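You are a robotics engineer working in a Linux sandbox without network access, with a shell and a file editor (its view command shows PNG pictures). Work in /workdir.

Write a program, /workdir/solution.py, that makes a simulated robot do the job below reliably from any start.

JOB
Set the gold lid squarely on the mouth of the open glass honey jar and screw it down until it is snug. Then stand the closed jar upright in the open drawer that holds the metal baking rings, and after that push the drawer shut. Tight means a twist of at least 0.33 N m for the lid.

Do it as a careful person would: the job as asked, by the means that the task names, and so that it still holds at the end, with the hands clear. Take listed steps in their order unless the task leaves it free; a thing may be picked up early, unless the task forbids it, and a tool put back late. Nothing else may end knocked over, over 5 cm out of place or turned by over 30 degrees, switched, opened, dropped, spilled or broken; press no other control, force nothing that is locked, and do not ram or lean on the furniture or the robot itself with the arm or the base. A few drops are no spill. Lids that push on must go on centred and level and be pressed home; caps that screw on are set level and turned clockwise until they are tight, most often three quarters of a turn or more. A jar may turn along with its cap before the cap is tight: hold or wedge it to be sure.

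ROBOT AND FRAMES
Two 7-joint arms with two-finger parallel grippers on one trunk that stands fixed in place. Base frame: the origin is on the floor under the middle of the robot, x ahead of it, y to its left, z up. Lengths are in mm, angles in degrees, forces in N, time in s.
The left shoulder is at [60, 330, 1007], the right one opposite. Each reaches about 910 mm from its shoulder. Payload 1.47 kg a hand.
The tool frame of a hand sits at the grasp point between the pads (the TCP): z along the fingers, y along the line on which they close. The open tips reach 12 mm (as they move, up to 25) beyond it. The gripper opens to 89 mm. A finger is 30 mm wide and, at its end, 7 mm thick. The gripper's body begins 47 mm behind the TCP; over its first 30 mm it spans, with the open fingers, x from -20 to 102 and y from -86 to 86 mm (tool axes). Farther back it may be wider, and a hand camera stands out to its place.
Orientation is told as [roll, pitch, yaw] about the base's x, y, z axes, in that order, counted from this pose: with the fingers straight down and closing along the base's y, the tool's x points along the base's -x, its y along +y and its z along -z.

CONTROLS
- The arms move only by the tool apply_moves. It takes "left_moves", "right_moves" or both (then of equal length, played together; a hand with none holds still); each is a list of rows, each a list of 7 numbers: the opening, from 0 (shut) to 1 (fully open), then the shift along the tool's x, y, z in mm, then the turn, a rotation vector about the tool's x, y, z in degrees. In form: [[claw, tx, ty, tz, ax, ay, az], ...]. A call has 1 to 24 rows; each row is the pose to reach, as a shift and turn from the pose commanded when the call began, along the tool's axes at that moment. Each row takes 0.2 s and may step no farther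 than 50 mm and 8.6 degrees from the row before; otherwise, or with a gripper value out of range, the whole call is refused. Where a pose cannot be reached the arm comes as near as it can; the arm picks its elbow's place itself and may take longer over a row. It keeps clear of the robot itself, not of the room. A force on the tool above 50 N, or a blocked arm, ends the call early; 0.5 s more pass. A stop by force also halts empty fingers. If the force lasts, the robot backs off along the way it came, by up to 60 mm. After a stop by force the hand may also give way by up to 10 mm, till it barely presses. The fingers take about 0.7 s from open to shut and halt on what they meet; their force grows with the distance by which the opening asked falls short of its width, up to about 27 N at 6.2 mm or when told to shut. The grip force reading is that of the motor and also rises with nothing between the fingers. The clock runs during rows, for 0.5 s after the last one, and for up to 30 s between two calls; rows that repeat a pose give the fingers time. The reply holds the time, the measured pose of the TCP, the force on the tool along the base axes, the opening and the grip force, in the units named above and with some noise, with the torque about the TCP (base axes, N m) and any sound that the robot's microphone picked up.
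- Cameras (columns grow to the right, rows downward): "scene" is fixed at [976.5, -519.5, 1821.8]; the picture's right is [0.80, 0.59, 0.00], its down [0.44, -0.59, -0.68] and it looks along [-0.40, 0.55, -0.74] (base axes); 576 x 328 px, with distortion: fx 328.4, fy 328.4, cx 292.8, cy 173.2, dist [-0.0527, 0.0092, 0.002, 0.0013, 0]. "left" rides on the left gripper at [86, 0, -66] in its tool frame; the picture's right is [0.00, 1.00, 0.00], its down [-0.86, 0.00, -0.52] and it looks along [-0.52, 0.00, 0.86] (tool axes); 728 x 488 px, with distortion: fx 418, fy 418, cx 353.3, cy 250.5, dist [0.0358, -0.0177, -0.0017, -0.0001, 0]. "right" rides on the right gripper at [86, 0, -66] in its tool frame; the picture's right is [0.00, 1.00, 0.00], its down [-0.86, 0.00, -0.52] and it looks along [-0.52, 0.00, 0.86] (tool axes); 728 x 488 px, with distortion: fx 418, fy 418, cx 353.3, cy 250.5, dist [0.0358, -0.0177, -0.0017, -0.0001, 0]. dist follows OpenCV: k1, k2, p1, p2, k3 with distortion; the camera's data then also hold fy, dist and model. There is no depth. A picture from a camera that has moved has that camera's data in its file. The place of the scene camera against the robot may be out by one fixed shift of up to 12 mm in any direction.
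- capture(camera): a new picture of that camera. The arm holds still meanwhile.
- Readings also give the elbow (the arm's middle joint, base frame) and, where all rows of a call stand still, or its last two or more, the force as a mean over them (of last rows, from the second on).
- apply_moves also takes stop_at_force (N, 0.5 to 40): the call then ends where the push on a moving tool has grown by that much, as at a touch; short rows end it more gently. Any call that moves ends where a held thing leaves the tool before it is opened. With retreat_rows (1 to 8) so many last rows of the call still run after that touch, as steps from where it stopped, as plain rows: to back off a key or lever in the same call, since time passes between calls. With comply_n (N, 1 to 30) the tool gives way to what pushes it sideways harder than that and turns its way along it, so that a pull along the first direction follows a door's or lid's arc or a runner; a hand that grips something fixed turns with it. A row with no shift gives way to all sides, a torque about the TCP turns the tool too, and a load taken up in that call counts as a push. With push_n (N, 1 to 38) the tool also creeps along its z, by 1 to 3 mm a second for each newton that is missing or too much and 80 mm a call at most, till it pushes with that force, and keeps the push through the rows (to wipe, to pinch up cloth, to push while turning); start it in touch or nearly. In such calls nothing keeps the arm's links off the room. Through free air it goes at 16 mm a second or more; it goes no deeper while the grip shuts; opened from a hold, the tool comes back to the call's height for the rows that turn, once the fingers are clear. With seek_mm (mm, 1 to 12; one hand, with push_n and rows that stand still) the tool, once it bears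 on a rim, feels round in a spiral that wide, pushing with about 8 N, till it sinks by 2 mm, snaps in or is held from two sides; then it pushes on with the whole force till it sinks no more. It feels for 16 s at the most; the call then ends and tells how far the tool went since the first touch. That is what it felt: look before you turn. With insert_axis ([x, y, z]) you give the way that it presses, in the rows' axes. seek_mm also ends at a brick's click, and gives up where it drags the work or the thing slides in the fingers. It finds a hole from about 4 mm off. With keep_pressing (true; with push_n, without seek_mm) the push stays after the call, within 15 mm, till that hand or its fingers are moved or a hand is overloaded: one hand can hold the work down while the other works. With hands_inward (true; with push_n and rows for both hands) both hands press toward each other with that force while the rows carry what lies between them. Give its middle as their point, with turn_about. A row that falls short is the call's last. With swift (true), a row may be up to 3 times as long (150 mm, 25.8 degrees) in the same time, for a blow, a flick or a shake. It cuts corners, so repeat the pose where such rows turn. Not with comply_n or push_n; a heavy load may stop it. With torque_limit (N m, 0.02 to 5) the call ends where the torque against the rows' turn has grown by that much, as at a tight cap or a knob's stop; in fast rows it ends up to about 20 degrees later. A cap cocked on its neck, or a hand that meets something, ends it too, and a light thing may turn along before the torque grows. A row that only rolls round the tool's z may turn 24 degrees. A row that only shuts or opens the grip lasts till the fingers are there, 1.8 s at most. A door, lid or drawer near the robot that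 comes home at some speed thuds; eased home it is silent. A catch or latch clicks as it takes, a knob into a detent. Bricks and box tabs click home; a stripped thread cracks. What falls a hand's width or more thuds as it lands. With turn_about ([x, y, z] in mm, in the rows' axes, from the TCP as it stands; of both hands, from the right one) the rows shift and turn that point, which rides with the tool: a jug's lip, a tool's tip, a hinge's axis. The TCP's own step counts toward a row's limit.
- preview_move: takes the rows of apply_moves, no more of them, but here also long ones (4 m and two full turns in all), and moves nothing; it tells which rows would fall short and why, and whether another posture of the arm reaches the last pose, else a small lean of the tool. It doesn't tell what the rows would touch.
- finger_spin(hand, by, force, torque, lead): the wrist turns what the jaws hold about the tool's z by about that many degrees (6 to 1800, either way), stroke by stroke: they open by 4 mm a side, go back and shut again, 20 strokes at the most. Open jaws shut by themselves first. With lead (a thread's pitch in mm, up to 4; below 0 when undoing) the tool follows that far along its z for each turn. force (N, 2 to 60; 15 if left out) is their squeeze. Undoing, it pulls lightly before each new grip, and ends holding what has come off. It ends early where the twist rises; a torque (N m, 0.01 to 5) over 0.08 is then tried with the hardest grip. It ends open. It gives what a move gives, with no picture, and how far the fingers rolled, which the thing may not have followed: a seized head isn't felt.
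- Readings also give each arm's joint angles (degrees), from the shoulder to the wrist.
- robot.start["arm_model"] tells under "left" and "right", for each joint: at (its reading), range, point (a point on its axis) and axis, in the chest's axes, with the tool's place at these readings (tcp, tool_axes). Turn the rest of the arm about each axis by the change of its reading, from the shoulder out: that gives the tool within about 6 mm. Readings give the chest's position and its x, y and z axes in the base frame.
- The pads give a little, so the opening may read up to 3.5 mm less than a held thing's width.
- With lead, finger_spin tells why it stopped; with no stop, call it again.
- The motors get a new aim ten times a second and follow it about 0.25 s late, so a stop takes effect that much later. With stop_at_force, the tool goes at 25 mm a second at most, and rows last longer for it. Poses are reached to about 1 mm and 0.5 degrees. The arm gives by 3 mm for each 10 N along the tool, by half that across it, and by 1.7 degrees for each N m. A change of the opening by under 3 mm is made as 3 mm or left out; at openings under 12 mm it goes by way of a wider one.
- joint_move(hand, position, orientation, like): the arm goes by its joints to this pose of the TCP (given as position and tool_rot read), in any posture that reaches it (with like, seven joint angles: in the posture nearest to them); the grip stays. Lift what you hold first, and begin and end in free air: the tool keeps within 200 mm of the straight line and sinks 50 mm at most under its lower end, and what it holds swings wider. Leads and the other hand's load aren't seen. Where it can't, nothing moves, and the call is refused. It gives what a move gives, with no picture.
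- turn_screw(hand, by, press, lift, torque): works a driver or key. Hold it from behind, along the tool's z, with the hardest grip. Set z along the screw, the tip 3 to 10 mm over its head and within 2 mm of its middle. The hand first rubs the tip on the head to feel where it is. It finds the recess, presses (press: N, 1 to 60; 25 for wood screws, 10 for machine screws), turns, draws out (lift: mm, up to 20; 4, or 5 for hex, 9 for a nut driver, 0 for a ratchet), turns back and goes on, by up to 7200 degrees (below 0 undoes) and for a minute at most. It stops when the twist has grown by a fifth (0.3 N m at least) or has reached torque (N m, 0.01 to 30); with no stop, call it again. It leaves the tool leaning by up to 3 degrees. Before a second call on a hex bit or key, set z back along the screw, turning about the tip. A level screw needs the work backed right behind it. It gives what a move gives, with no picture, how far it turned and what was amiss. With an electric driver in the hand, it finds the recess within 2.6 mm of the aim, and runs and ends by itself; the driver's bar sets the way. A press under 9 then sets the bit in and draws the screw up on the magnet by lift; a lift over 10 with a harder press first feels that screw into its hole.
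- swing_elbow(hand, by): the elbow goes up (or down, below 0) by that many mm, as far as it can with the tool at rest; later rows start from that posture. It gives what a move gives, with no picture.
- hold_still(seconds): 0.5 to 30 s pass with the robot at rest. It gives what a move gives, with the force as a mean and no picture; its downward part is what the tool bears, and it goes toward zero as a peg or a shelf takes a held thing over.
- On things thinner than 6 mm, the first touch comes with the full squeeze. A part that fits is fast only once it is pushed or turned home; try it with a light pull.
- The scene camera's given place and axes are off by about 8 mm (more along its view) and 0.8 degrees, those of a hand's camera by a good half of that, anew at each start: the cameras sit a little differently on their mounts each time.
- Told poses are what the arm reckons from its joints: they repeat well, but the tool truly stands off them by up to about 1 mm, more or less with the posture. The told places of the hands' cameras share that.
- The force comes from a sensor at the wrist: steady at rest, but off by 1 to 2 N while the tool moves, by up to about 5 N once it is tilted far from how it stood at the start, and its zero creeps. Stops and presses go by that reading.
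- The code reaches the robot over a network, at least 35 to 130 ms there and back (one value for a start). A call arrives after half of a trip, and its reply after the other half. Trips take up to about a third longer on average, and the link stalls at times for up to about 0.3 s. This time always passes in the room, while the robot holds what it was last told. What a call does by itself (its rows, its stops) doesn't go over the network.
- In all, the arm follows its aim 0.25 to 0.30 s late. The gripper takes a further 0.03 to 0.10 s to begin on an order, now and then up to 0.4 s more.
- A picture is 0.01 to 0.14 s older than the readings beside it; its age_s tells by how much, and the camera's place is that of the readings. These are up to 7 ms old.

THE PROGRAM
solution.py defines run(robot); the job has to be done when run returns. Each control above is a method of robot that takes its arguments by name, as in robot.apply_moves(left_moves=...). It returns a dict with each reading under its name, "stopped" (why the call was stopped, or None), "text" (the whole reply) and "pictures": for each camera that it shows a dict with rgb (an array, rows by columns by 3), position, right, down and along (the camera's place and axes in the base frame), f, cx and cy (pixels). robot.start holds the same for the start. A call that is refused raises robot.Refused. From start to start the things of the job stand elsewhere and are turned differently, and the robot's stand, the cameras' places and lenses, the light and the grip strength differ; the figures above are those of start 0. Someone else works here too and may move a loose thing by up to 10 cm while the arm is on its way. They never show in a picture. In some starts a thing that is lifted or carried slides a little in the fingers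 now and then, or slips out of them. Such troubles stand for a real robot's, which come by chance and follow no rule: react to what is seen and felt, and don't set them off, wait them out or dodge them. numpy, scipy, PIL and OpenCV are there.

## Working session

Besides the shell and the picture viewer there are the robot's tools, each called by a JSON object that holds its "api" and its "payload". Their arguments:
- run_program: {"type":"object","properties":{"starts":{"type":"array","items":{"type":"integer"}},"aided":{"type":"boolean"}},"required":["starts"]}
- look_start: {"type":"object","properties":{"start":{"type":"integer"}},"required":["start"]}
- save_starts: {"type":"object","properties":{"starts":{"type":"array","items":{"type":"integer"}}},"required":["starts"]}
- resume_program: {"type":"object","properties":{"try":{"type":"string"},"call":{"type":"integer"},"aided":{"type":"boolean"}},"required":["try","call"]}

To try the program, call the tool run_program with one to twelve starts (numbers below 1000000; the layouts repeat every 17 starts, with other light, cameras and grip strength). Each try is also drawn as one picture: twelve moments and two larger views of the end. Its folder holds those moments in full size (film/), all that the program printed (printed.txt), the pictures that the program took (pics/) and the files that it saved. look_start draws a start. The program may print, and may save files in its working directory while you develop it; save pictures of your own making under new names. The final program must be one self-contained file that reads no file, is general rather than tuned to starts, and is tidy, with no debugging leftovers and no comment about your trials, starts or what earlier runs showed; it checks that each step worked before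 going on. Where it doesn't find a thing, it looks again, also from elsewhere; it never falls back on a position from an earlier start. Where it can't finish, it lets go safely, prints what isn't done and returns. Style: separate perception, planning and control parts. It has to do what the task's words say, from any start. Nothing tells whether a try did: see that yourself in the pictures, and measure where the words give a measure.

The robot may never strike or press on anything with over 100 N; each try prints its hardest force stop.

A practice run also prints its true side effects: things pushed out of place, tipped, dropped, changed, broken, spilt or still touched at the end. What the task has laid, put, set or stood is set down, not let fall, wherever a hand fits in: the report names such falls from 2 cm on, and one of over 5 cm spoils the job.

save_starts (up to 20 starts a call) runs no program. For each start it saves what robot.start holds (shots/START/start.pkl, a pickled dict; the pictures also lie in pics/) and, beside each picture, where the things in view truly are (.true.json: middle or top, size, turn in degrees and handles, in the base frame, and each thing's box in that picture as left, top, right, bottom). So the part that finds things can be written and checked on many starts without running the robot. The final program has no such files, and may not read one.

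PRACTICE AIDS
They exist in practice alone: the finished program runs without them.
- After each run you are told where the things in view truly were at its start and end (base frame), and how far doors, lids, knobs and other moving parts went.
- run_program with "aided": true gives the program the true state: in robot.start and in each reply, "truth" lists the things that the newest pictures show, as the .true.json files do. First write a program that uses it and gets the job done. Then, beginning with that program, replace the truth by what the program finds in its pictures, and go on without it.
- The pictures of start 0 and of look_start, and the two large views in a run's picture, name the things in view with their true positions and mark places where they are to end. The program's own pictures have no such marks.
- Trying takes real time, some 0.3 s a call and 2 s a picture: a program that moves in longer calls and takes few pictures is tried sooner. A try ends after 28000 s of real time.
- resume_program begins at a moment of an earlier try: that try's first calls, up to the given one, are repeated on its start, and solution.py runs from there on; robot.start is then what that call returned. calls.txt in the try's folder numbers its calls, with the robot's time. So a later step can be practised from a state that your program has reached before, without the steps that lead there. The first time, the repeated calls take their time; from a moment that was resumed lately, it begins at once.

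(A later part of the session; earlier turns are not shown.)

View /workdir/w/hands0.png

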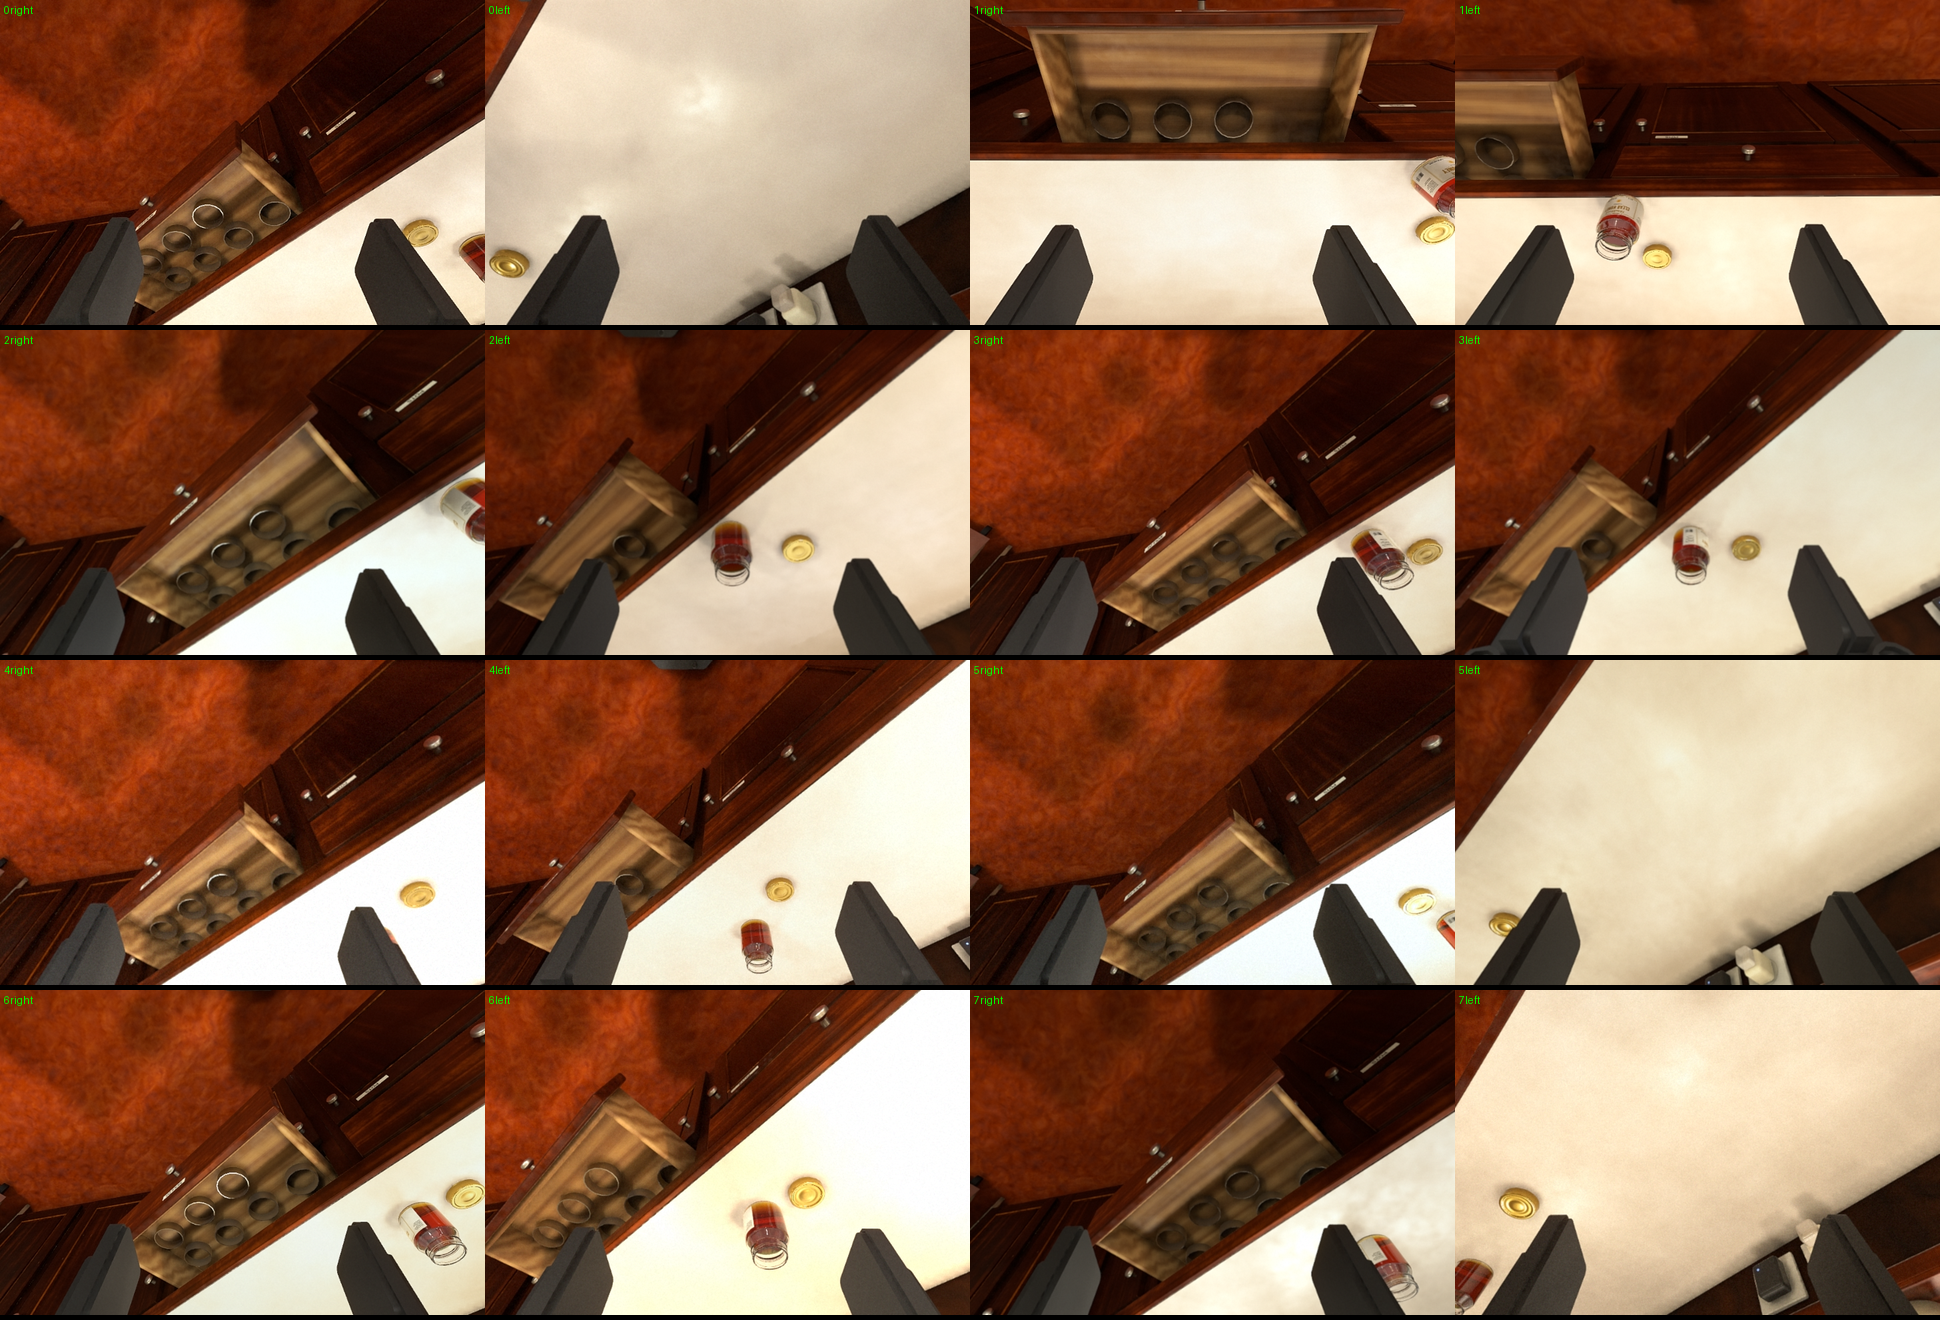

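View /workdir/w/hands1.png

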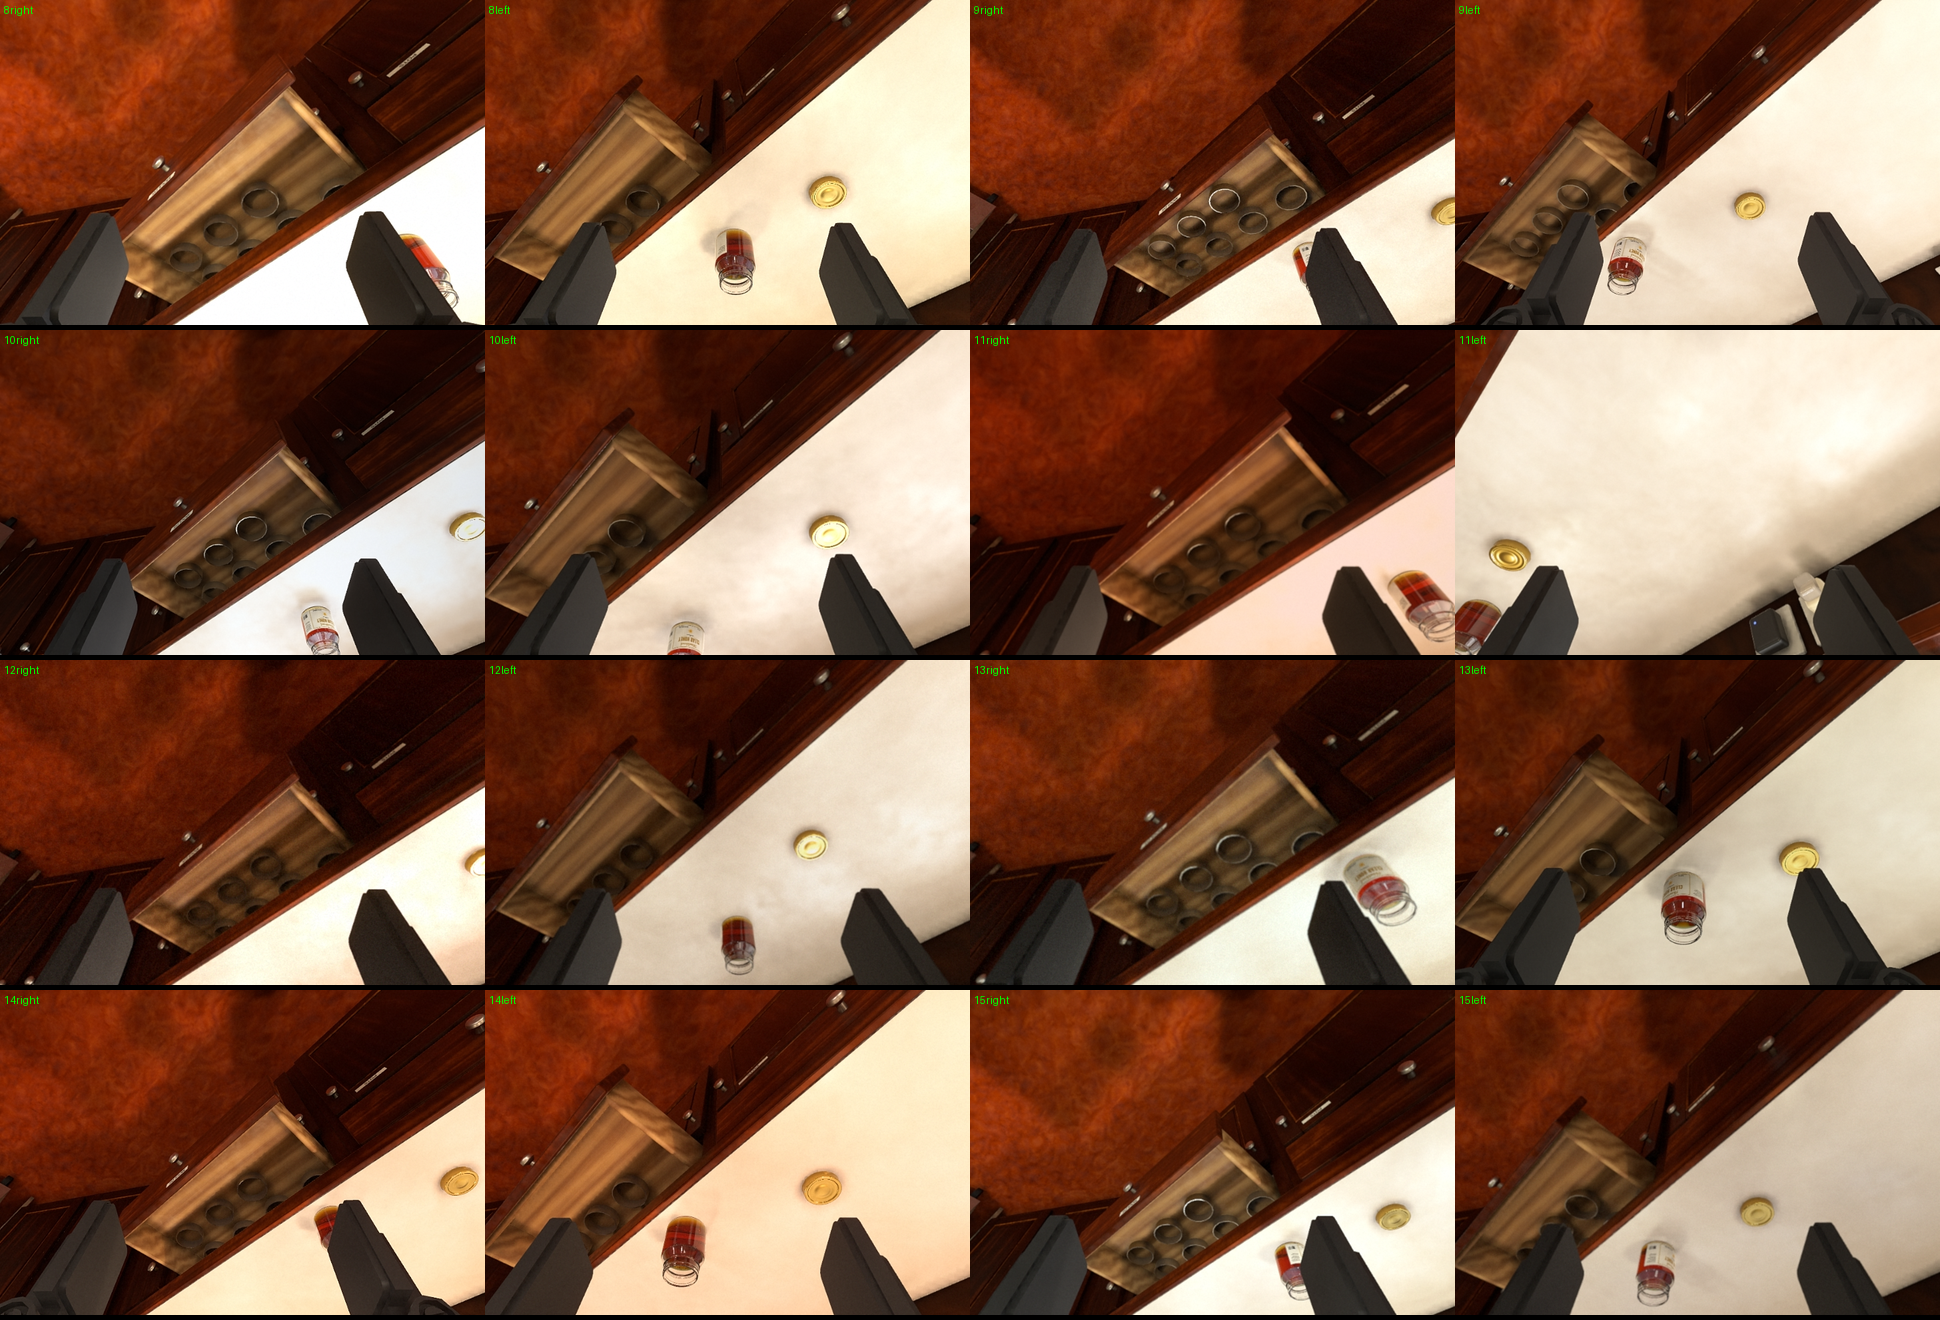

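```bash
cd /workdir && cat > lib0.py <<'E'
import numpy as np, pickle, os, time
from scipy.spatial.transform import Rotation as Rot
R0=np.diag([-1.,1,-1])
def rpy2R(r): return Rot.from_euler('xyz',r,degrees=True).as_matrix()@R0
def R2rpy(R): return Rot.from_matrix(R@R0).as_euler('xyz',degrees=True)
def toolR(yaw,tilt=0):
    # tilt>0: fingers point toward the camera side's opposite (camera below); tilt<0: camera on top
    return Rot.from_euler('z',yaw,degrees=True).as_matrix()@Rot.from_euler('y',-tilt,degrees=True).as_matrix()@R0
class B:
    def __init__(s,robot):
        s.r=robot; s.last=robot.start; s.n=0
        s.claw={h:1.0 for h in('left','right')}
        s.log=[]
    def pose(s,h): return np.array(s.last[h+'_position'],float),rpy2R(s.last[h+'_tool_rot'])
    def up(s,rep):
        if 'left_position' in rep: s.last=rep
        return rep
    def rows(s,h,p,R,step=40,ang=8):
        p0,Ra=s.pose(h); d=Ra.T@(np.array(p)-p0); rv=Rot.from_matrix(Ra.T@R).as_rotvec(degrees=True)
        n=int(max(1,np.ceil(np.linalg.norm(d)/step),np.ceil(np.linalg.norm(rv)/ang)))
        return [[s.claw[h],*map(float,d*k/n),*map(float,rv*k/n)] for k in range(1,n+1)]
    def go(s,h,p,R,step=40,**kw):
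        for i in range(5):
            rows=s.rows(h,p,R,step)
            rep=s.up(s.r.apply_moves(**{h+'_moves':rows[:24]},**kw))
            if len(rows)<=24 or rep['stopped']: break
        print(h,'go',np.round(p,1),'->',rep[h+'_position'],rep[h+'_tool_rot'],rep[h+'_joint angles'],'F',rep[h+'_contact_force'],'stop',rep['stopped'],list(rep.get('pictures',{})))
        return rep
    def grip(s,h,c):
        s.claw[h]=c
        rep=s.up(s.r.apply_moves(**{h+'_moves':[[c,0,0,0,0,0,0]]}))
        print(h,'grip',rep[h+'_finger_gap'],rep[h+'_grip_force'],rep[h+'_contact_force'])
        return rep
    def cap(s,c,name):
        rep=s.up(s.r.capture(camera=c)); s.n+=1
        pickle.dump(rep,open(f'{name}.pkl','wb'))
        return rep
E
cat > solution.py <<'E'
import sys,os
sys.path.insert(0,'/workdir')
def run(robot):
    print(os.getcwd(), os.listdir('.'))
    print([a for a in dir(robot) if not a.startswith('_')])
    from lib0 import B,toolR,np,time
    b=B(robot)
    print(robot.start.get('truth'))
    t=time.time()
    r=b.go('left',[500,380,1120],toolR(0)); print(r['text']); print(list(r)); print(time.time()-t)
    r=b.cap('left','a0'); print(r['text']); print(list(r)); print(r.get('truth'))
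    b.go('left',[560,340,1040],toolR(-45)); b.cap('left','a1')
    b.go('left',[640,410,1080],toolR(-45)); b.cap('left','a2')
    b.go('left',[560,300,1150],toolR(-45))
    b.go('right',[640,-130,1100],toolR(45)); b.cap('right','a3')
    b.go('right',[600,-90,1000],toolR(45)); b.cap('right','a4')
    b.go('right',[500,-200,1000],toolR(45,20)); b.cap('right','a5')
    r=robot.preview_move(right_moves=[[1,0,0,-100,0,0,0],[1,-600,0,-100,0,0,0]]); print(r)
    b.go('right',[400,-50,1150],toolR(60,60)); b.cap('right','a6')
    b.go('left',[560,300,1100],toolR(60)); b.cap('right','a7'); b.cap('scene','a8')
E
```

```text
(no output)
```

{"api": "run_program", "payload": {"starts": [0], "aided": true}}

```text
start 0: the program ran to its end; ended at 22 s after 19 calls; force stops 0; side effects: none; picture: runs/002_start0/film.png
truly, at the start (base frame, mm): honey jar middle [646.0, 410.0, 958.0], turned 127.0 degrees; u tin drawer top [842.0, -84.0, 739.0], turned -45.0 degrees; mould drawer middle [795.0, -131.0, 766.0], slid to 200.0 (shut 0.0, open 380.0); night light middle [635.0, 770.0, 980.0], turned -45.0 degrees; potted lemon tree middle [682.0, 851.0, 1281.0], turned -135.0 degrees
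truly, at the end (base frame, mm): honey jar middle [646.0, 410.0, 958.0], turned 127.0 degrees; mould drawer middle [795.0, -131.0, 766.0], slid to 200.0 (shut 0.0, open 380.0); lid middle [608.0, 283.0, 917.0], turned -135.0 degrees; spoon drawer middle [502.0, 445.0, 766.0], slid to 0.0 (shut 0.0, open 380.0)
truly, parts that move: mould drawer slides from 0 (shut) to 380 (open) mm: 200 at the start, 200 to 200 on the way, 200 at the end; spoon drawer slides from 0 (shut) to 380 (open) mm: 0 at the start, 0 to 0 on the way, 0 at the end
9.7] F [-0.5, 0.5, 0.7] stop None []
right go [ 640 -130 1100] -> [618.1, -125.8, 1109.1] [0.1, 0.1, 41.8] [-10.2, 63.8, 113.9, 48.8, -83.5, 124.4, -175.6] F [-0.2, -0.1, 0.3] stop None []
right go [ 600  -90 1000] -> [599.3, -89.6, 999.9] [0.0, -0.1, 44.9] [-19.7, 78.1, 114.2, 75.6, -83.6, 116.0, -165.0] F [0.1, 0.0, 0.0] stop None []
right go [ 500 -200 1000] -> [500.3, -199.2, 999.5] [-0.2, -20.0, 45.0] [-56.7, 99.3, 127.5, 125.9, -83.5, 107.3, -158.0] F [0.0, -0.1, 0.0] stop None []
{'stopped': None, 'text': 'right hand would fall short: row 2 (row 2: joint 7 at its end (1 is at the shoulder); short by 348.0 mm and 0.0 degrees; no clear posture reaches the last pose from here)', 'right hand would fall short': 'row 2 (row 2: joint 7 at its end (1 is at the shoulder); short by 348.0 mm and 0.0 degrees; no clear posture reaches the last pose from here)', 'truth': [{'name': 'honey jar', 'centre': [646.0, 410.0, 958.0], 'size': [70.0, 70.0, 96.0], 'yaw': 127.0, 'tilt': 0, 'foot_top_z': [910.0, 1006.0]}, {'name': 'u tin drawer', 'top': [842.0, -84.0, 739.0], 'size': [506.0, 451.0], 'yaw': -45.0}, {'name': 'mould drawer', 'centre': [795.0, -131.0, 766.0], 'handles': [[645.0, -281.0, 772.0]], 'moves': 'slides', 'axis': [-0.71, -0.71, 0.0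], 'now': 200.0, 'shut_open': [0.0, 380.0]}, {'name': 'lid', 'centre': [608.0, 283.0, 917.0], 'size': [60.0, 59.0, 14.0], 'yaw': -135.0, 'tilt': 0, 'foot_top_z': [910.0, 924.0]}, {'name': 'muffin ring', 'centre': [704.0, -133.0, 751.0], 'size': [80.0, 88.0, 25.0], 'yaw': -41.0, 'tilt': 0, 'foot_top_z': [739.0, 764.0]}, {'name': 'muffin ring', 'centre': [793.0, -220.0, 751.0], 'size': [80.0, 88.0, 25.0], 'yaw': -50.0, 'tilt': 0, 'foot_top_z': [739.0, 764.0]}, {'name': 'muffin ring', 'centre': [694.0, 36.0, 751.0], 'size': [80.0, 88.0, 25.0], 'yaw': -36.0, 'tilt': 0, 'foot_top_z': [739.0, 764.0]}, {'name': 'muffin ring', 'centre': [780.0, -54.0, 751.0], 'size': [80.0, 88.0, 25.0], 'yaw': -54.0, 'tilt': 0, 'foot_top_z': [739.0, 764.0]}, {'name': 'spoon drawer', 'centre': [502.0, 445.0, 766.0], 'handles': [[351.0, 295.0, 784.0]], 'moves': 'slides', 'axis': [-0.71, -0.71, 0.0], 'now': 0.0, 'shut_open': [0.0, 380.0]}], 'pictures': {}}
right go [ 400  -50 1150] -> [400.3, -51.4, 1150.6] [-0.3, -60.0, 60.3] [-54.9, 99.9, 134.3, 142.7, -88.4, 71.2, -150.9] F [-0.5, -0.3, -0.3] stop None []
left go [ 560  300 1100] -> [560.2, 300.1, 1110.0] [-0.1, 0.0, 37.4] [41.2, 82.6, -142.0, 80.1, 90.9, 142.4, 175.4] F [-0.2, -0.1, 0.0] stop None []
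```

```bash
cd /workdir && ls runs/002_start0 runs/002_start0/pics; head -c 3000 runs/002_start0/printed.txt | cut -c1-400; cat runs/002_start0/calls.txt | cut -c1-150 | head -5
```

```text
runs/002_start0:
a0.pkl
a1.pkl
a2.pkl
a3.pkl
a4.pkl
a5.pkl
a6.pkl
a7.pkl
a8.pkl
calls.txt
film
film.png
pics
printed.txt
solution.py

runs/002_start0/pics:
000_left.json
000_left.png
000_right.json
000_right.png
000_scene.json
000_scene.png
002_left.json
002_left.png
004_left.json
004_left.png
007_left.json
007_left.png
011_right.json
011_right.png
013_right.json
013_right.png
015_right.json
015_right.png
019_right.json
019_right.png
021_right.json
021_right.png
023_scene.json
023_scene.png
/workdir/runs/002_start0 ['.link', 'solution.py', 'printed.txt', 'pics']
['Refused', 'start']
[{'name': 'honey jar', 'centre': [646.0, 410.0, 958.0], 'size': [70.0, 70.0, 96.0], 'yaw': 127.0, 'tilt': 0, 'foot_top_z': [910.0, 1006.0]}, {'name': 'u tin drawer', 'top': [842.0, -84.0, 739.0], 'size': [506.0, 451.0], 'yaw': -45.0}, {'name': 'mould drawer', 'centre': [795.0, -131.0, 766.0], 'handles': [[645.0, -281.0, 772.0]], 'moves': 'slides', 'axis': [-0.71, -0.71, 0.0], 'now': 200.0, 'shut_o
left go [ 500  380 1120] -> [500.2, 379.1, 1120.5] [0.1, 0.1, 0.1] [-17.2, -6.0, 10.1, 98.2, 0.9, 87.8, 172.9] F [-0.8, 0.3, 0.0] stop None []
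clock: 2.6
left_position: [500.2, 379.1, 1120.5]
left_tool_rot: [0.1, 0.1, 0.1]
left_contact_force: [-0.8, 0.3, 0.0]
left_wrist_torque: [-0.05, -0.1, 0.0]
left_finger_gap: 88.9
left_grip_force: 0.1
left_joint angles: [-17.2, -6.0, 10.1, 98.2, 0.9, 87.8, 172.9]
left_elbow: [83.0, 327.0, 1303.9]
right_position: [314.2, -61.7, 1236.7]
right_tool_rot: [0.0, 0.0, 0.0]
right_contact_force: [-0.3, 0.2, 0.0]
right_wrist_torque: [-0.03, -0.05, 0.01]
right_finger_gap: 88.9
right_grip_force: 0.0
right_joint angles: [38.5, -11.9, 6.4, 83.9, 1.4, 107.9, -134.8]
right_elbow: [49.0, -331.0, 1304.0]
left joints allow a turn about the tool's z of: [350.0, 0.0]
chest position: [0.1, -0.1, 1007.1]
chest axes: [[1.0, 0.0, 0.0001], [0.0, 1.0, -0.0001], [-0.0001, 0.0001, 1.0]]
['stopped', 'text', 'clock', 'left_position', 'left_tool_rot', 'left_contact_force', 'left_wrist_torque', 'left_finger_gap', 'left_grip_force', 'left_joint angles', 'left_elbow', 'right_position', 'right_tool_rot', 'right_contact_force', 'right_wrist_torque', 'right_finger_gap', 'right_grip_force', 'right_joint angles', 'right_elbow', "left joints allow a turn about the tool's z of", 'chest positi
3.6412928104400635
taken
['stopped', 'text', 'taken', 'truth', 'pictures']
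[{'name': 'honey jar', 'centre': [646.0, 410.0, 958.0], 'size': [70.0, 70.0, 96.0], 'yaw': 127.0, 'tilt': 0, 'foot_top_z': [910.0, 1006.0]}, {'name': 'u tin drawer', 'top': [842.0, -84.0, 739.0], 'size': [506.0, 451.0], 'yaw': -45.0}, {'name': 'mould drawer', 'centre': [795.0, -131.0, 766.0], 'handles': [[645.0, -281.0, 772.0]], 'moves': 'slides', 'axis': [-0.71, -0.71, 0.0], 'now': 200.0, 'shut_o
1 2.6 s apply_moves
2 2.6 s capture
3 4.6 s apply_moves
4 4.6 s capture
5 5.8 s apply_moves
```

View /workdir/runs/002_start0/film.png

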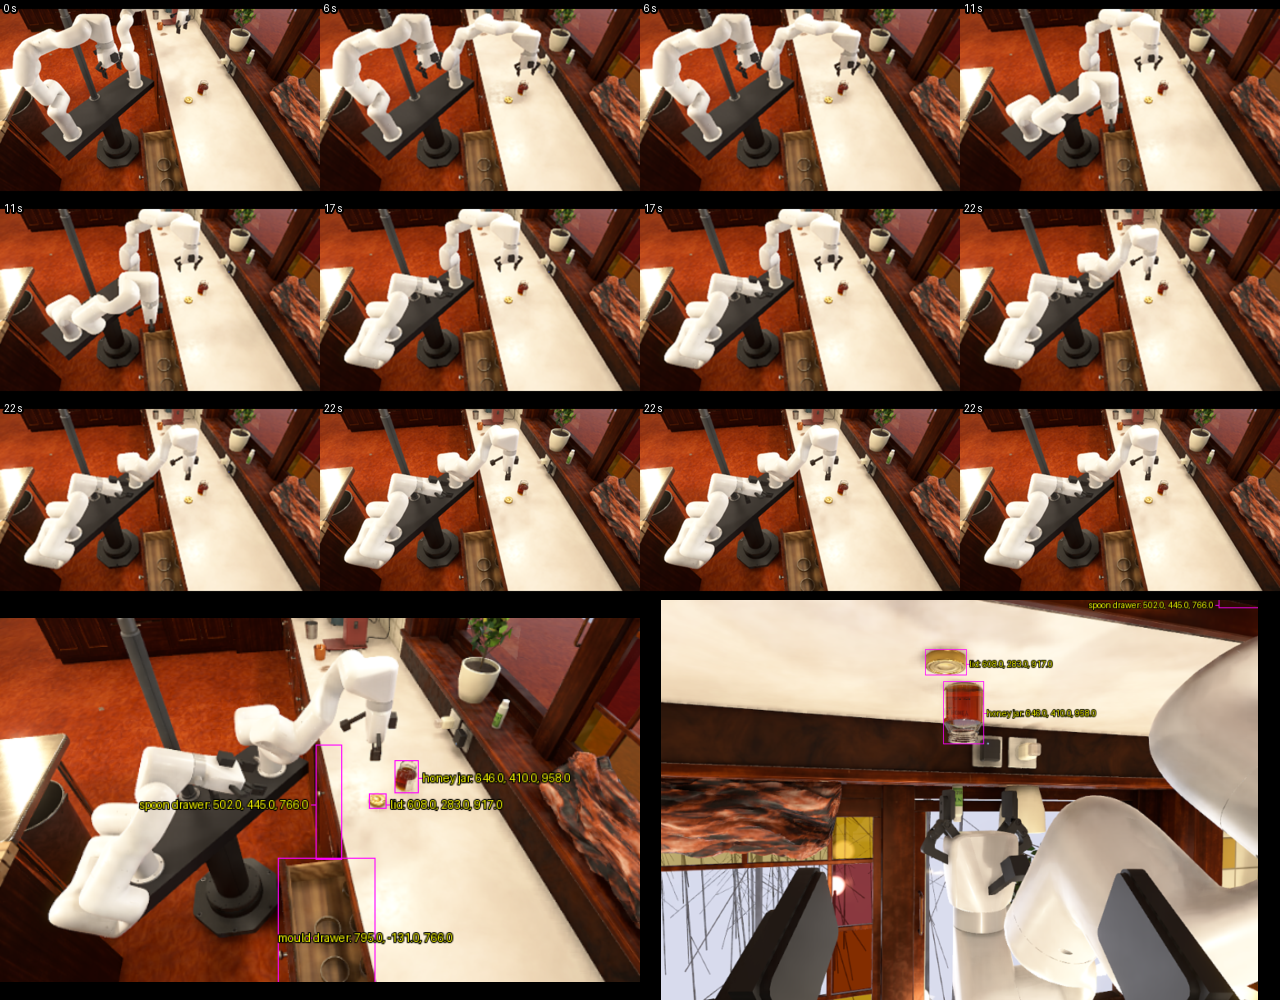

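```bash
cd /workdir && cat > mont.py <<'E'
import sys
from PIL import Image, ImageDraw
out=sys.argv[1]; nc=int(sys.argv[2]); sc=float(sys.argv[3]); fs=sys.argv[4:]
ims=[Image.open(f).convert('RGB') for f in fs]
w=int(max(i.width for i in ims)*sc); h=int(max(i.height for i in ims)*sc)
W=Image.new('RGB',(w*nc,h*((len(ims)+nc-1)//nc)))
for k,(i,f) in enumerate(zip(ims,fs)):
    i=i.resize((int(i.width*sc),int(i.height*sc)),Image.LANCZOS); ImageDraw.Draw(i).text((3,3),f[-28:],fill=(0,255,0))
    W.paste(i,(w*(k%nc),h*(k//nc)))
W.save(out)
E
P=runs/002_start0/pics; python3 mont.py w/m.png 2 1 $P/002_left.png $P/004_left.png $P/007_left.png $P/011_right.png $P/013_right.png $P/015_right.png; ls runs/002_start0/film; cat $P/004_left.json
```

```text
00_0s.png
01_6s.png
02_6s.png
03_11s.png
04_11s.png
05_17s.png
06_17s.png
07_22s.png
08_22s.png
09_22s.png
10_22s.png
11_22s.png
{"position": [499.4, 401.9, 1104.9], "right": [0.7082, 0.706, 0.0001], "down": [0.6044, -0.6064, 0.5167], "along": [0.3649, -0.3658, -0.8562], "f": 418.0, "cx": 353.3, "cy": 250.5, "fy": 418.0, "dist": [0.0358, -0.0177, -0.0017, -0.0001, 0], "model": "radial", "age_s": 0.091}
```

View /workdir/w/m.png

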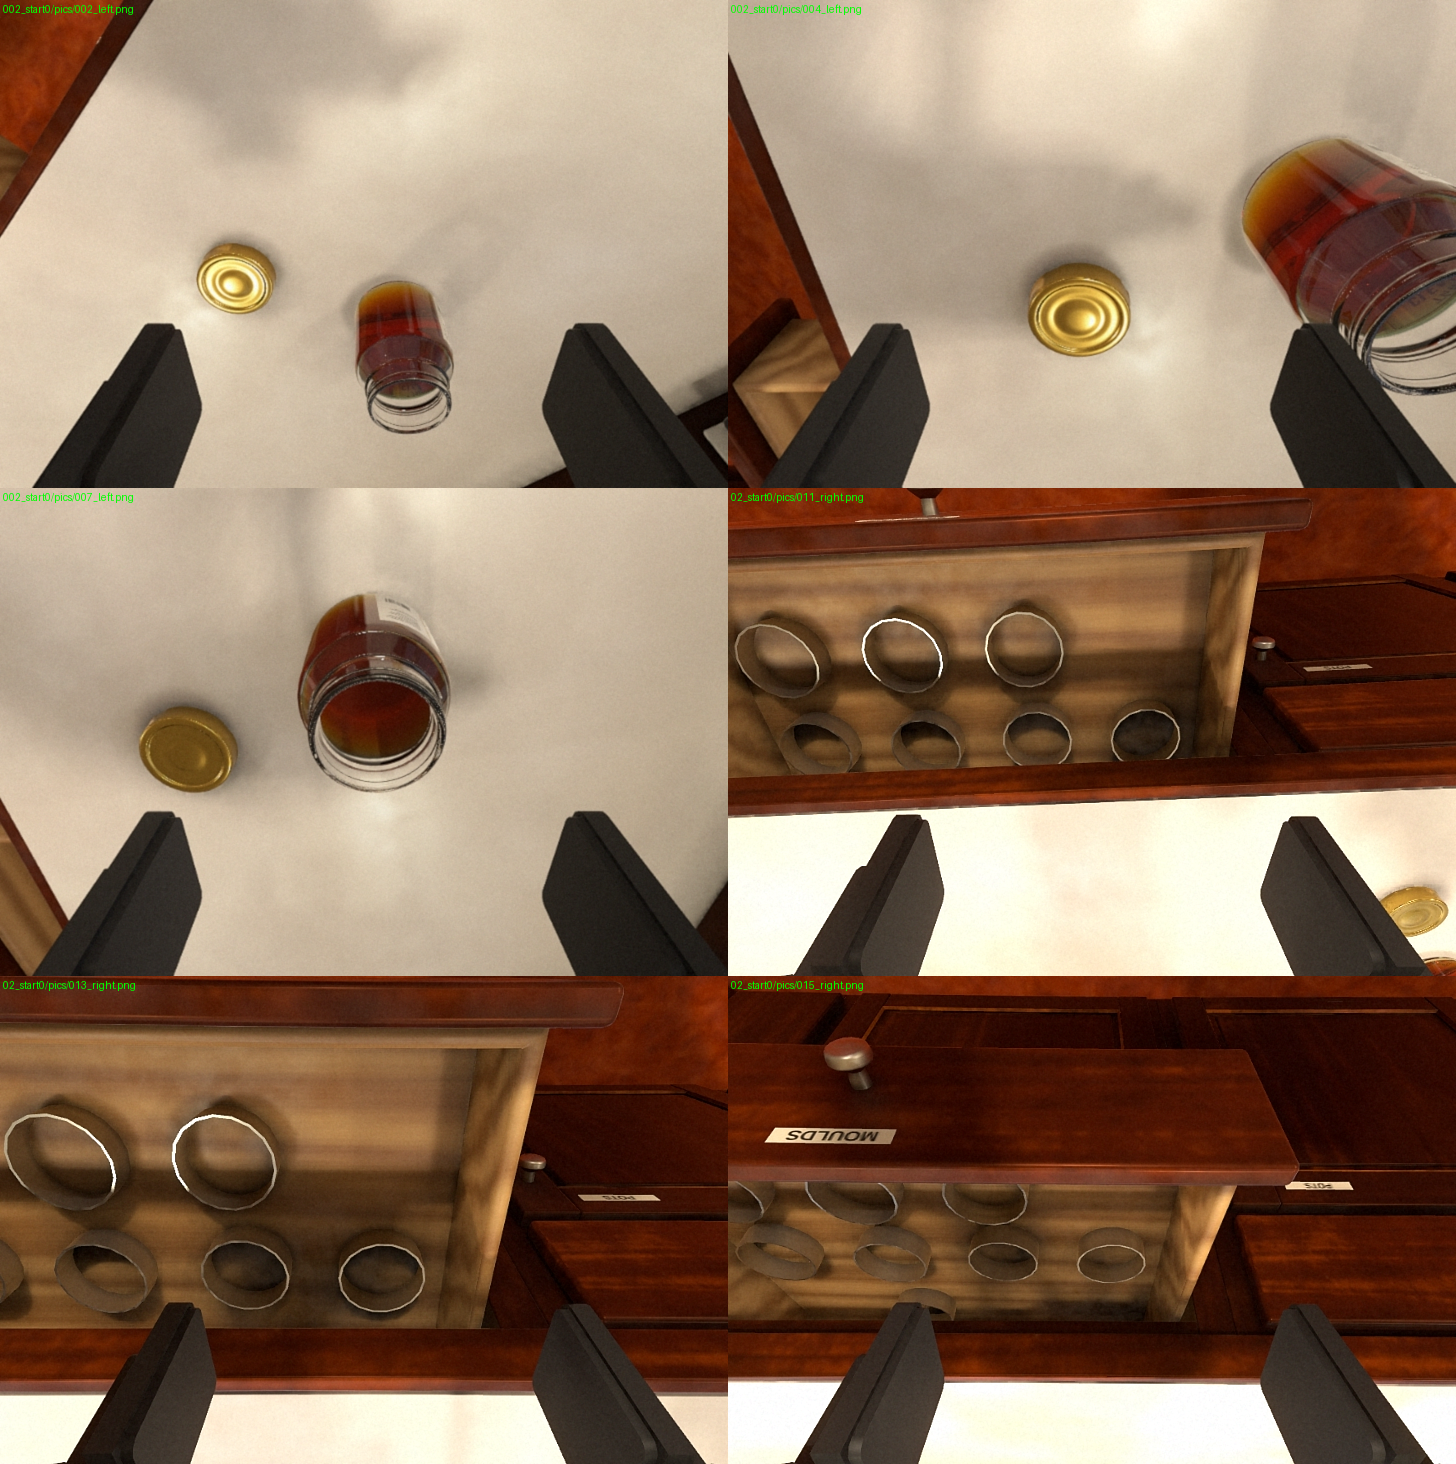

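```bash
cd /workdir && cat > camlib.py <<'E'
import numpy as np, cv2, json, pickle
from PIL import Image
def load(f):
    d=json.load(open(f.replace('.png','.json'))); d['rgb']=np.array(Image.open(f).convert('RGB')); return d
def KM(p): return np.array([[p['f'],0,p['cx']],[0,p['fy'],p['cy']],[0,0,1.]])
def AX(p): return np.array([p['right'],p['down'],p['along']],float).T
def ray(p,uv):
    x=cv2.undistortPoints(np.array(uv,float).reshape(-1,1,2),KM(p),np.array(p['dist'],float)).reshape(-1,2)
    d=np.c_[x,np.ones(len(x))]@AX(p).T
    return d/np.linalg.norm(d,axis=1,keepdims=True)
def onz(p,uv,z):
    d=ray(p,uv); c=np.array(p['position']); return c+d*((z-c[2])/d[:,2])[:,None]
def proj(p,X):
    Y=(np.array(X,float).reshape(-1,3)-np.array(p['position']))@AX(p)
    return cv2.projectPoints(Y,np.zeros(3),np.zeros(3),KM(p),np.array(p['dist'],float))[0].reshape(-1,2)
def tri(obs):
    A=np.zeros((3,3));b=np.zeros(3)
    for p,uv in obs:
        d=ray(p,uv)[0];M=np.eye(3)-np.outer(d,d);A+=M;b+=M@np.array(p['position'])
    return np.linalg.solve(A,b)
E
python3 -c "
from camlib import *
P='runs/002_start0/pics/'
a,b,c=[load(P+f) for f in('011_right.png','013_right.png','015_right.png')]
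M=np.array([[.7071,.7071,0],[-.7071,.7071,0],[0,0,1]])
def s(n,X): print(n,np.round(M@X,1))
s('drawer centre',np.array([842,-84,739]));s('handle',np.array([645,-281,772]))
s('front top outer',tri([(a,(583,12)),(b,(623,10)),(c,(570,191))]))
s('front top inner',tri([(a,(580,39)),(b,(617,50)),(c,(565,209))]))
s('box top outer',tri([(a,(538,44)),(b,(549,52))]))
s('floor corner',onz(a,(489,61),739)[0]);s('floor corner',onz(b,(476,72),739)[0])
for p,uv in[(a,(364,315)),(b,(364,417)),(c,(364,407))]: s('white edge',onz(p,uv,910)[0])
for p,uv in[(a,(364,280)),(b,(364,352)),(c,(364,346))]: s('wood edge',onz(p,uv,910)[0]);s('wood edge 880',onz(p,uv,880)[0])
for X in [(704,-133,751),(793,-220,751),(694,36,751),(780,-54,751),(608,283,917)]: s('ring',np.array(X))
"
python3 mont.py w/m.png 2 1.3 runs/002_start0/pics/019_right.png runs/002_start0/pics/021_right.png
```

```text
drawer centre [ 536.  -654.8  739. ]
handle [ 257.4 -654.8  772. ]
front top outer [ 280.3 -368.   849.3]
front top inner [ 296.5 -364.9  848.1]
box top outer [ 302.8 -375.   798.8]
floor corner [ 321.8 -395.3  739. ]
floor corner [ 321.2 -399.1  739. ]
white edge [ 483.3 -525.   910. ]
white edge [ 479.6 -481.6  910. ]
white edge [ 477.4 -486.9  910. ]
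wood edge [ 448.4 -523.5  910. ]
wood edge 880 [ 469.6 -523.7  880. ]
wood edge [ 428.6 -482.2  910. ]
wood edge 880 [ 458.5 -481.2  880. ]
wood edge [ 359.8 -489.   910. ]
wood edge 880 [ 421.4 -487.5  880. ]
ring [ 403.8 -591.8  751. ]
ring [ 405.2 -716.3  751. ]
ring [ 516.2 -465.3  751. ]
ring [ 513.4 -589.7  751. ]
ring [ 630.  -229.8  917. ]
```

View /workdir/w/m.png

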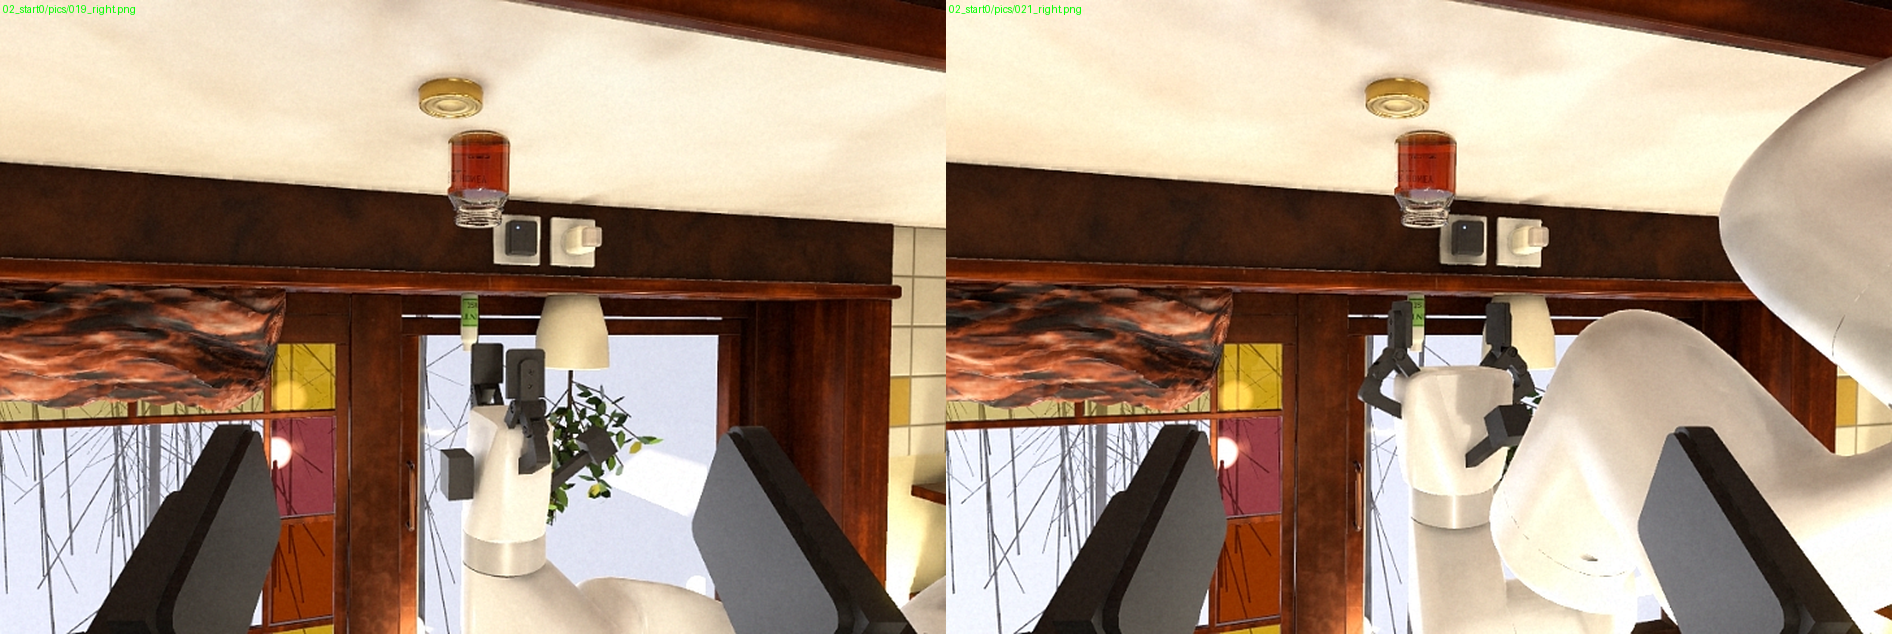

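```bash
cd /workdir && cat > lib1.py <<'E'
import numpy as np, pickle
from scipy.spatial.transform import Rotation as Rot
R0=np.diag([-1.,1,-1])
SH={'left':np.array([60,330,1007.]),'right':np.array([60,-330,1007.])}
def rpy2R(r): return Rot.from_euler('xyz',r,degrees=True).as_matrix()@R0
def R2rpy(R): return Rot.from_matrix(R@R0).as_euler('xyz',degrees=True)
def toolR(psi,tau=0): return Rot.from_euler('ZY',[psi,-tau],degrees=True).as_matrix()@np.diag([1.,-1,-1])
def wrap(a): return (a+180)%360-180
class H:
    def __init__(s,robot,h):
        s.r=robot;s.h=h;s.last=robot.start;s.claw=1.0 if s.last[h+'_finger_gap']>85 else 0.0
    def g(s,k): return np.array(s.last[s.h+'_'+k],float)
    @property
    def p(s): return s.g('position')
    @property
    def R(s): return rpy2R(s.g('tool_rot'))
    @property
    def psi(s):
        y=s.R[:,1]; return np.degrees(np.arctan2(y[0],-y[1]))
    @property
    def tau(s):
        R=s.R; a=np.radians(s.psi); return np.degrees(np.arctan2(R[0,2]*np.cos(a)+R[1,2]*np.sin(a),-R[2,2]))
    def az(s,p): d=np.array(p)-SH[s.h]; return np.degrees(np.arctan2(d[1],d[0]))
    def show(s,tag):
        l=s.last
        extra=[x for x in l['text'].split('\n') if not x.startswith(('left_','right_','chest','clock','left joints','right joints'))]
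        print(f"{s.h[0]} {tag} t{l['clock']} p{s.g('position')} psi{s.psi:.1f} tau{s.tau:.1f} F{s.g('contact_force')} T{s.g('wrist_torque')} gap{s.g('finger_gap')} gf{s.g('grip_force')} q{np.round(s.g('joint angles')).astype(int)}",extra or '')
    def raw(s,rows,tag='raw',**kw):
        s.last=s.r.apply_moves(**{s.h+'_moves':[[float(x) for x in r] for r in rows]},**kw); s.claw=rows[-1][0]
        if tag: s.show(tag)
        return s.last
    def call(s,name,**kw):
        s.last=getattr(s.r,name)(**kw); s.show(name); return s.last
    def go(s,p,psi=None,tau=None,step=35,tag='go',**kw):
        p=np.array(p,float); p0=s.p; psi0=s.psi; tau0=s.tau
        psi=psi0 if psi is None else psi; tau=tau0 if tau is None else tau
        j7=s.g('joint angles')[6]; rho0=wrap(psi0-s.az(p0)); 
        sg=1 if s.h=='left' else -1
        rho0=rho0+360*np.round((sg*j7-rho0)/360)
        dpsi=wrap(psi-s.az(p))-rho0+s.az(p)-s.az(p0)
        n=int(max(1,np.ceil(np.linalg.norm(p-p0)/step),np.ceil(np.hypot(dpsi,tau-tau0)/8)))
        way=[(p0+(p-p0)*k/n,toolR(psi0+dpsi*k/n,tau0+(tau-tau0)*k/n)) for k in range(1,n+1)]
        while way:
            pa,Ra=s.p,s.R
            rows=[[s.claw,*(Ra.T@(q-pa)),*Rot.from_matrix(Ra.T@R).as_rotvec(degrees=True)] for q,R in way[:20]]
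            way=way[20:]
            if not way: rows.append(rows[-1])
            s.raw(rows,None,**kw)
            if s.last['stopped']: break
        s.show(tag); return s.last
    def grip(s,c): return s.raw([[c,0,0,0,0,0,0]],'grip')
    def cap(s,c=None):
        r=s.r.capture(camera=c or s.h); return r
def T(rep,name):
    return [t for t in rep['truth'] if t['name']==name]
E
cat > solution.py <<'E'
import sys
sys.path.insert(0,'/workdir')
def run(robot):
    from lib1 import H,T,np
    L=H(robot,'left'); Rr=H(robot,'right')
    lid=np.array([537,354,917.]); jar=np.array([655,200,958.])
    L.go([450,300,1200],0,0)
    L.go(lid+[0,0,110],0,0); r=L.cap(); print(T(r,'lid'),T(r,'honey jar'))
    lid=np.array(T(r,'lid')[0]['centre'])
    L.go(lid+[0,0,30]); L.cap()
    L.go(lid+[0,0,-5],stop_at_force=4,tag='touch89')
    L.go(lid+[0,0,30]); L.grip(0.8)
    L.go(lid+[0,0,-5],stop_at_force=4,tag='touch71')
    z=L.p[2]
    L.go([*lid[:2],z+5]); L.grip(0); r=L.cap(); print(T(r,'lid'))
    L.go([*lid[:2],1060]); r=L.cap(); print(T(r,'lid'))
    L.go([*jar[:2],1060],120); r=L.cap(); print(T(r,'lid'),T(r,'honey jar'))
    Rr.last=L.last
    Rr.go([450,-120,1150],50,0)
    Rr.go([530,40,1060],52,65); Rr.cap()
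    jar=np.array(T(r,'honey jar')[0]['centre'])
    L.go([*jar[:2],1030]); L.go([*jar[:2],1025]); Rr.cap()
    L.go([*jar[:2],995],stop_at_force=4,tag='touchjar'); r=Rr.cap(); print(T(r,'lid'),T(r,'honey jar'))
    L.raw([[0,0,0,0,0,0,0]]*4,push_n=6)
    for k in range(14):
        L.raw([[0,0,0,0,0,0,7*i] for i in (1,2,3,3,3)],push_n=8,torque_limit=0.2,tag='turn')
        if k%3==1 or L.last['stopped']: r=Rr.cap(); print(T(r,'lid'),T(r,'honey jar'))
        if L.last['stopped']: break
E
```

```text
(no output)
```

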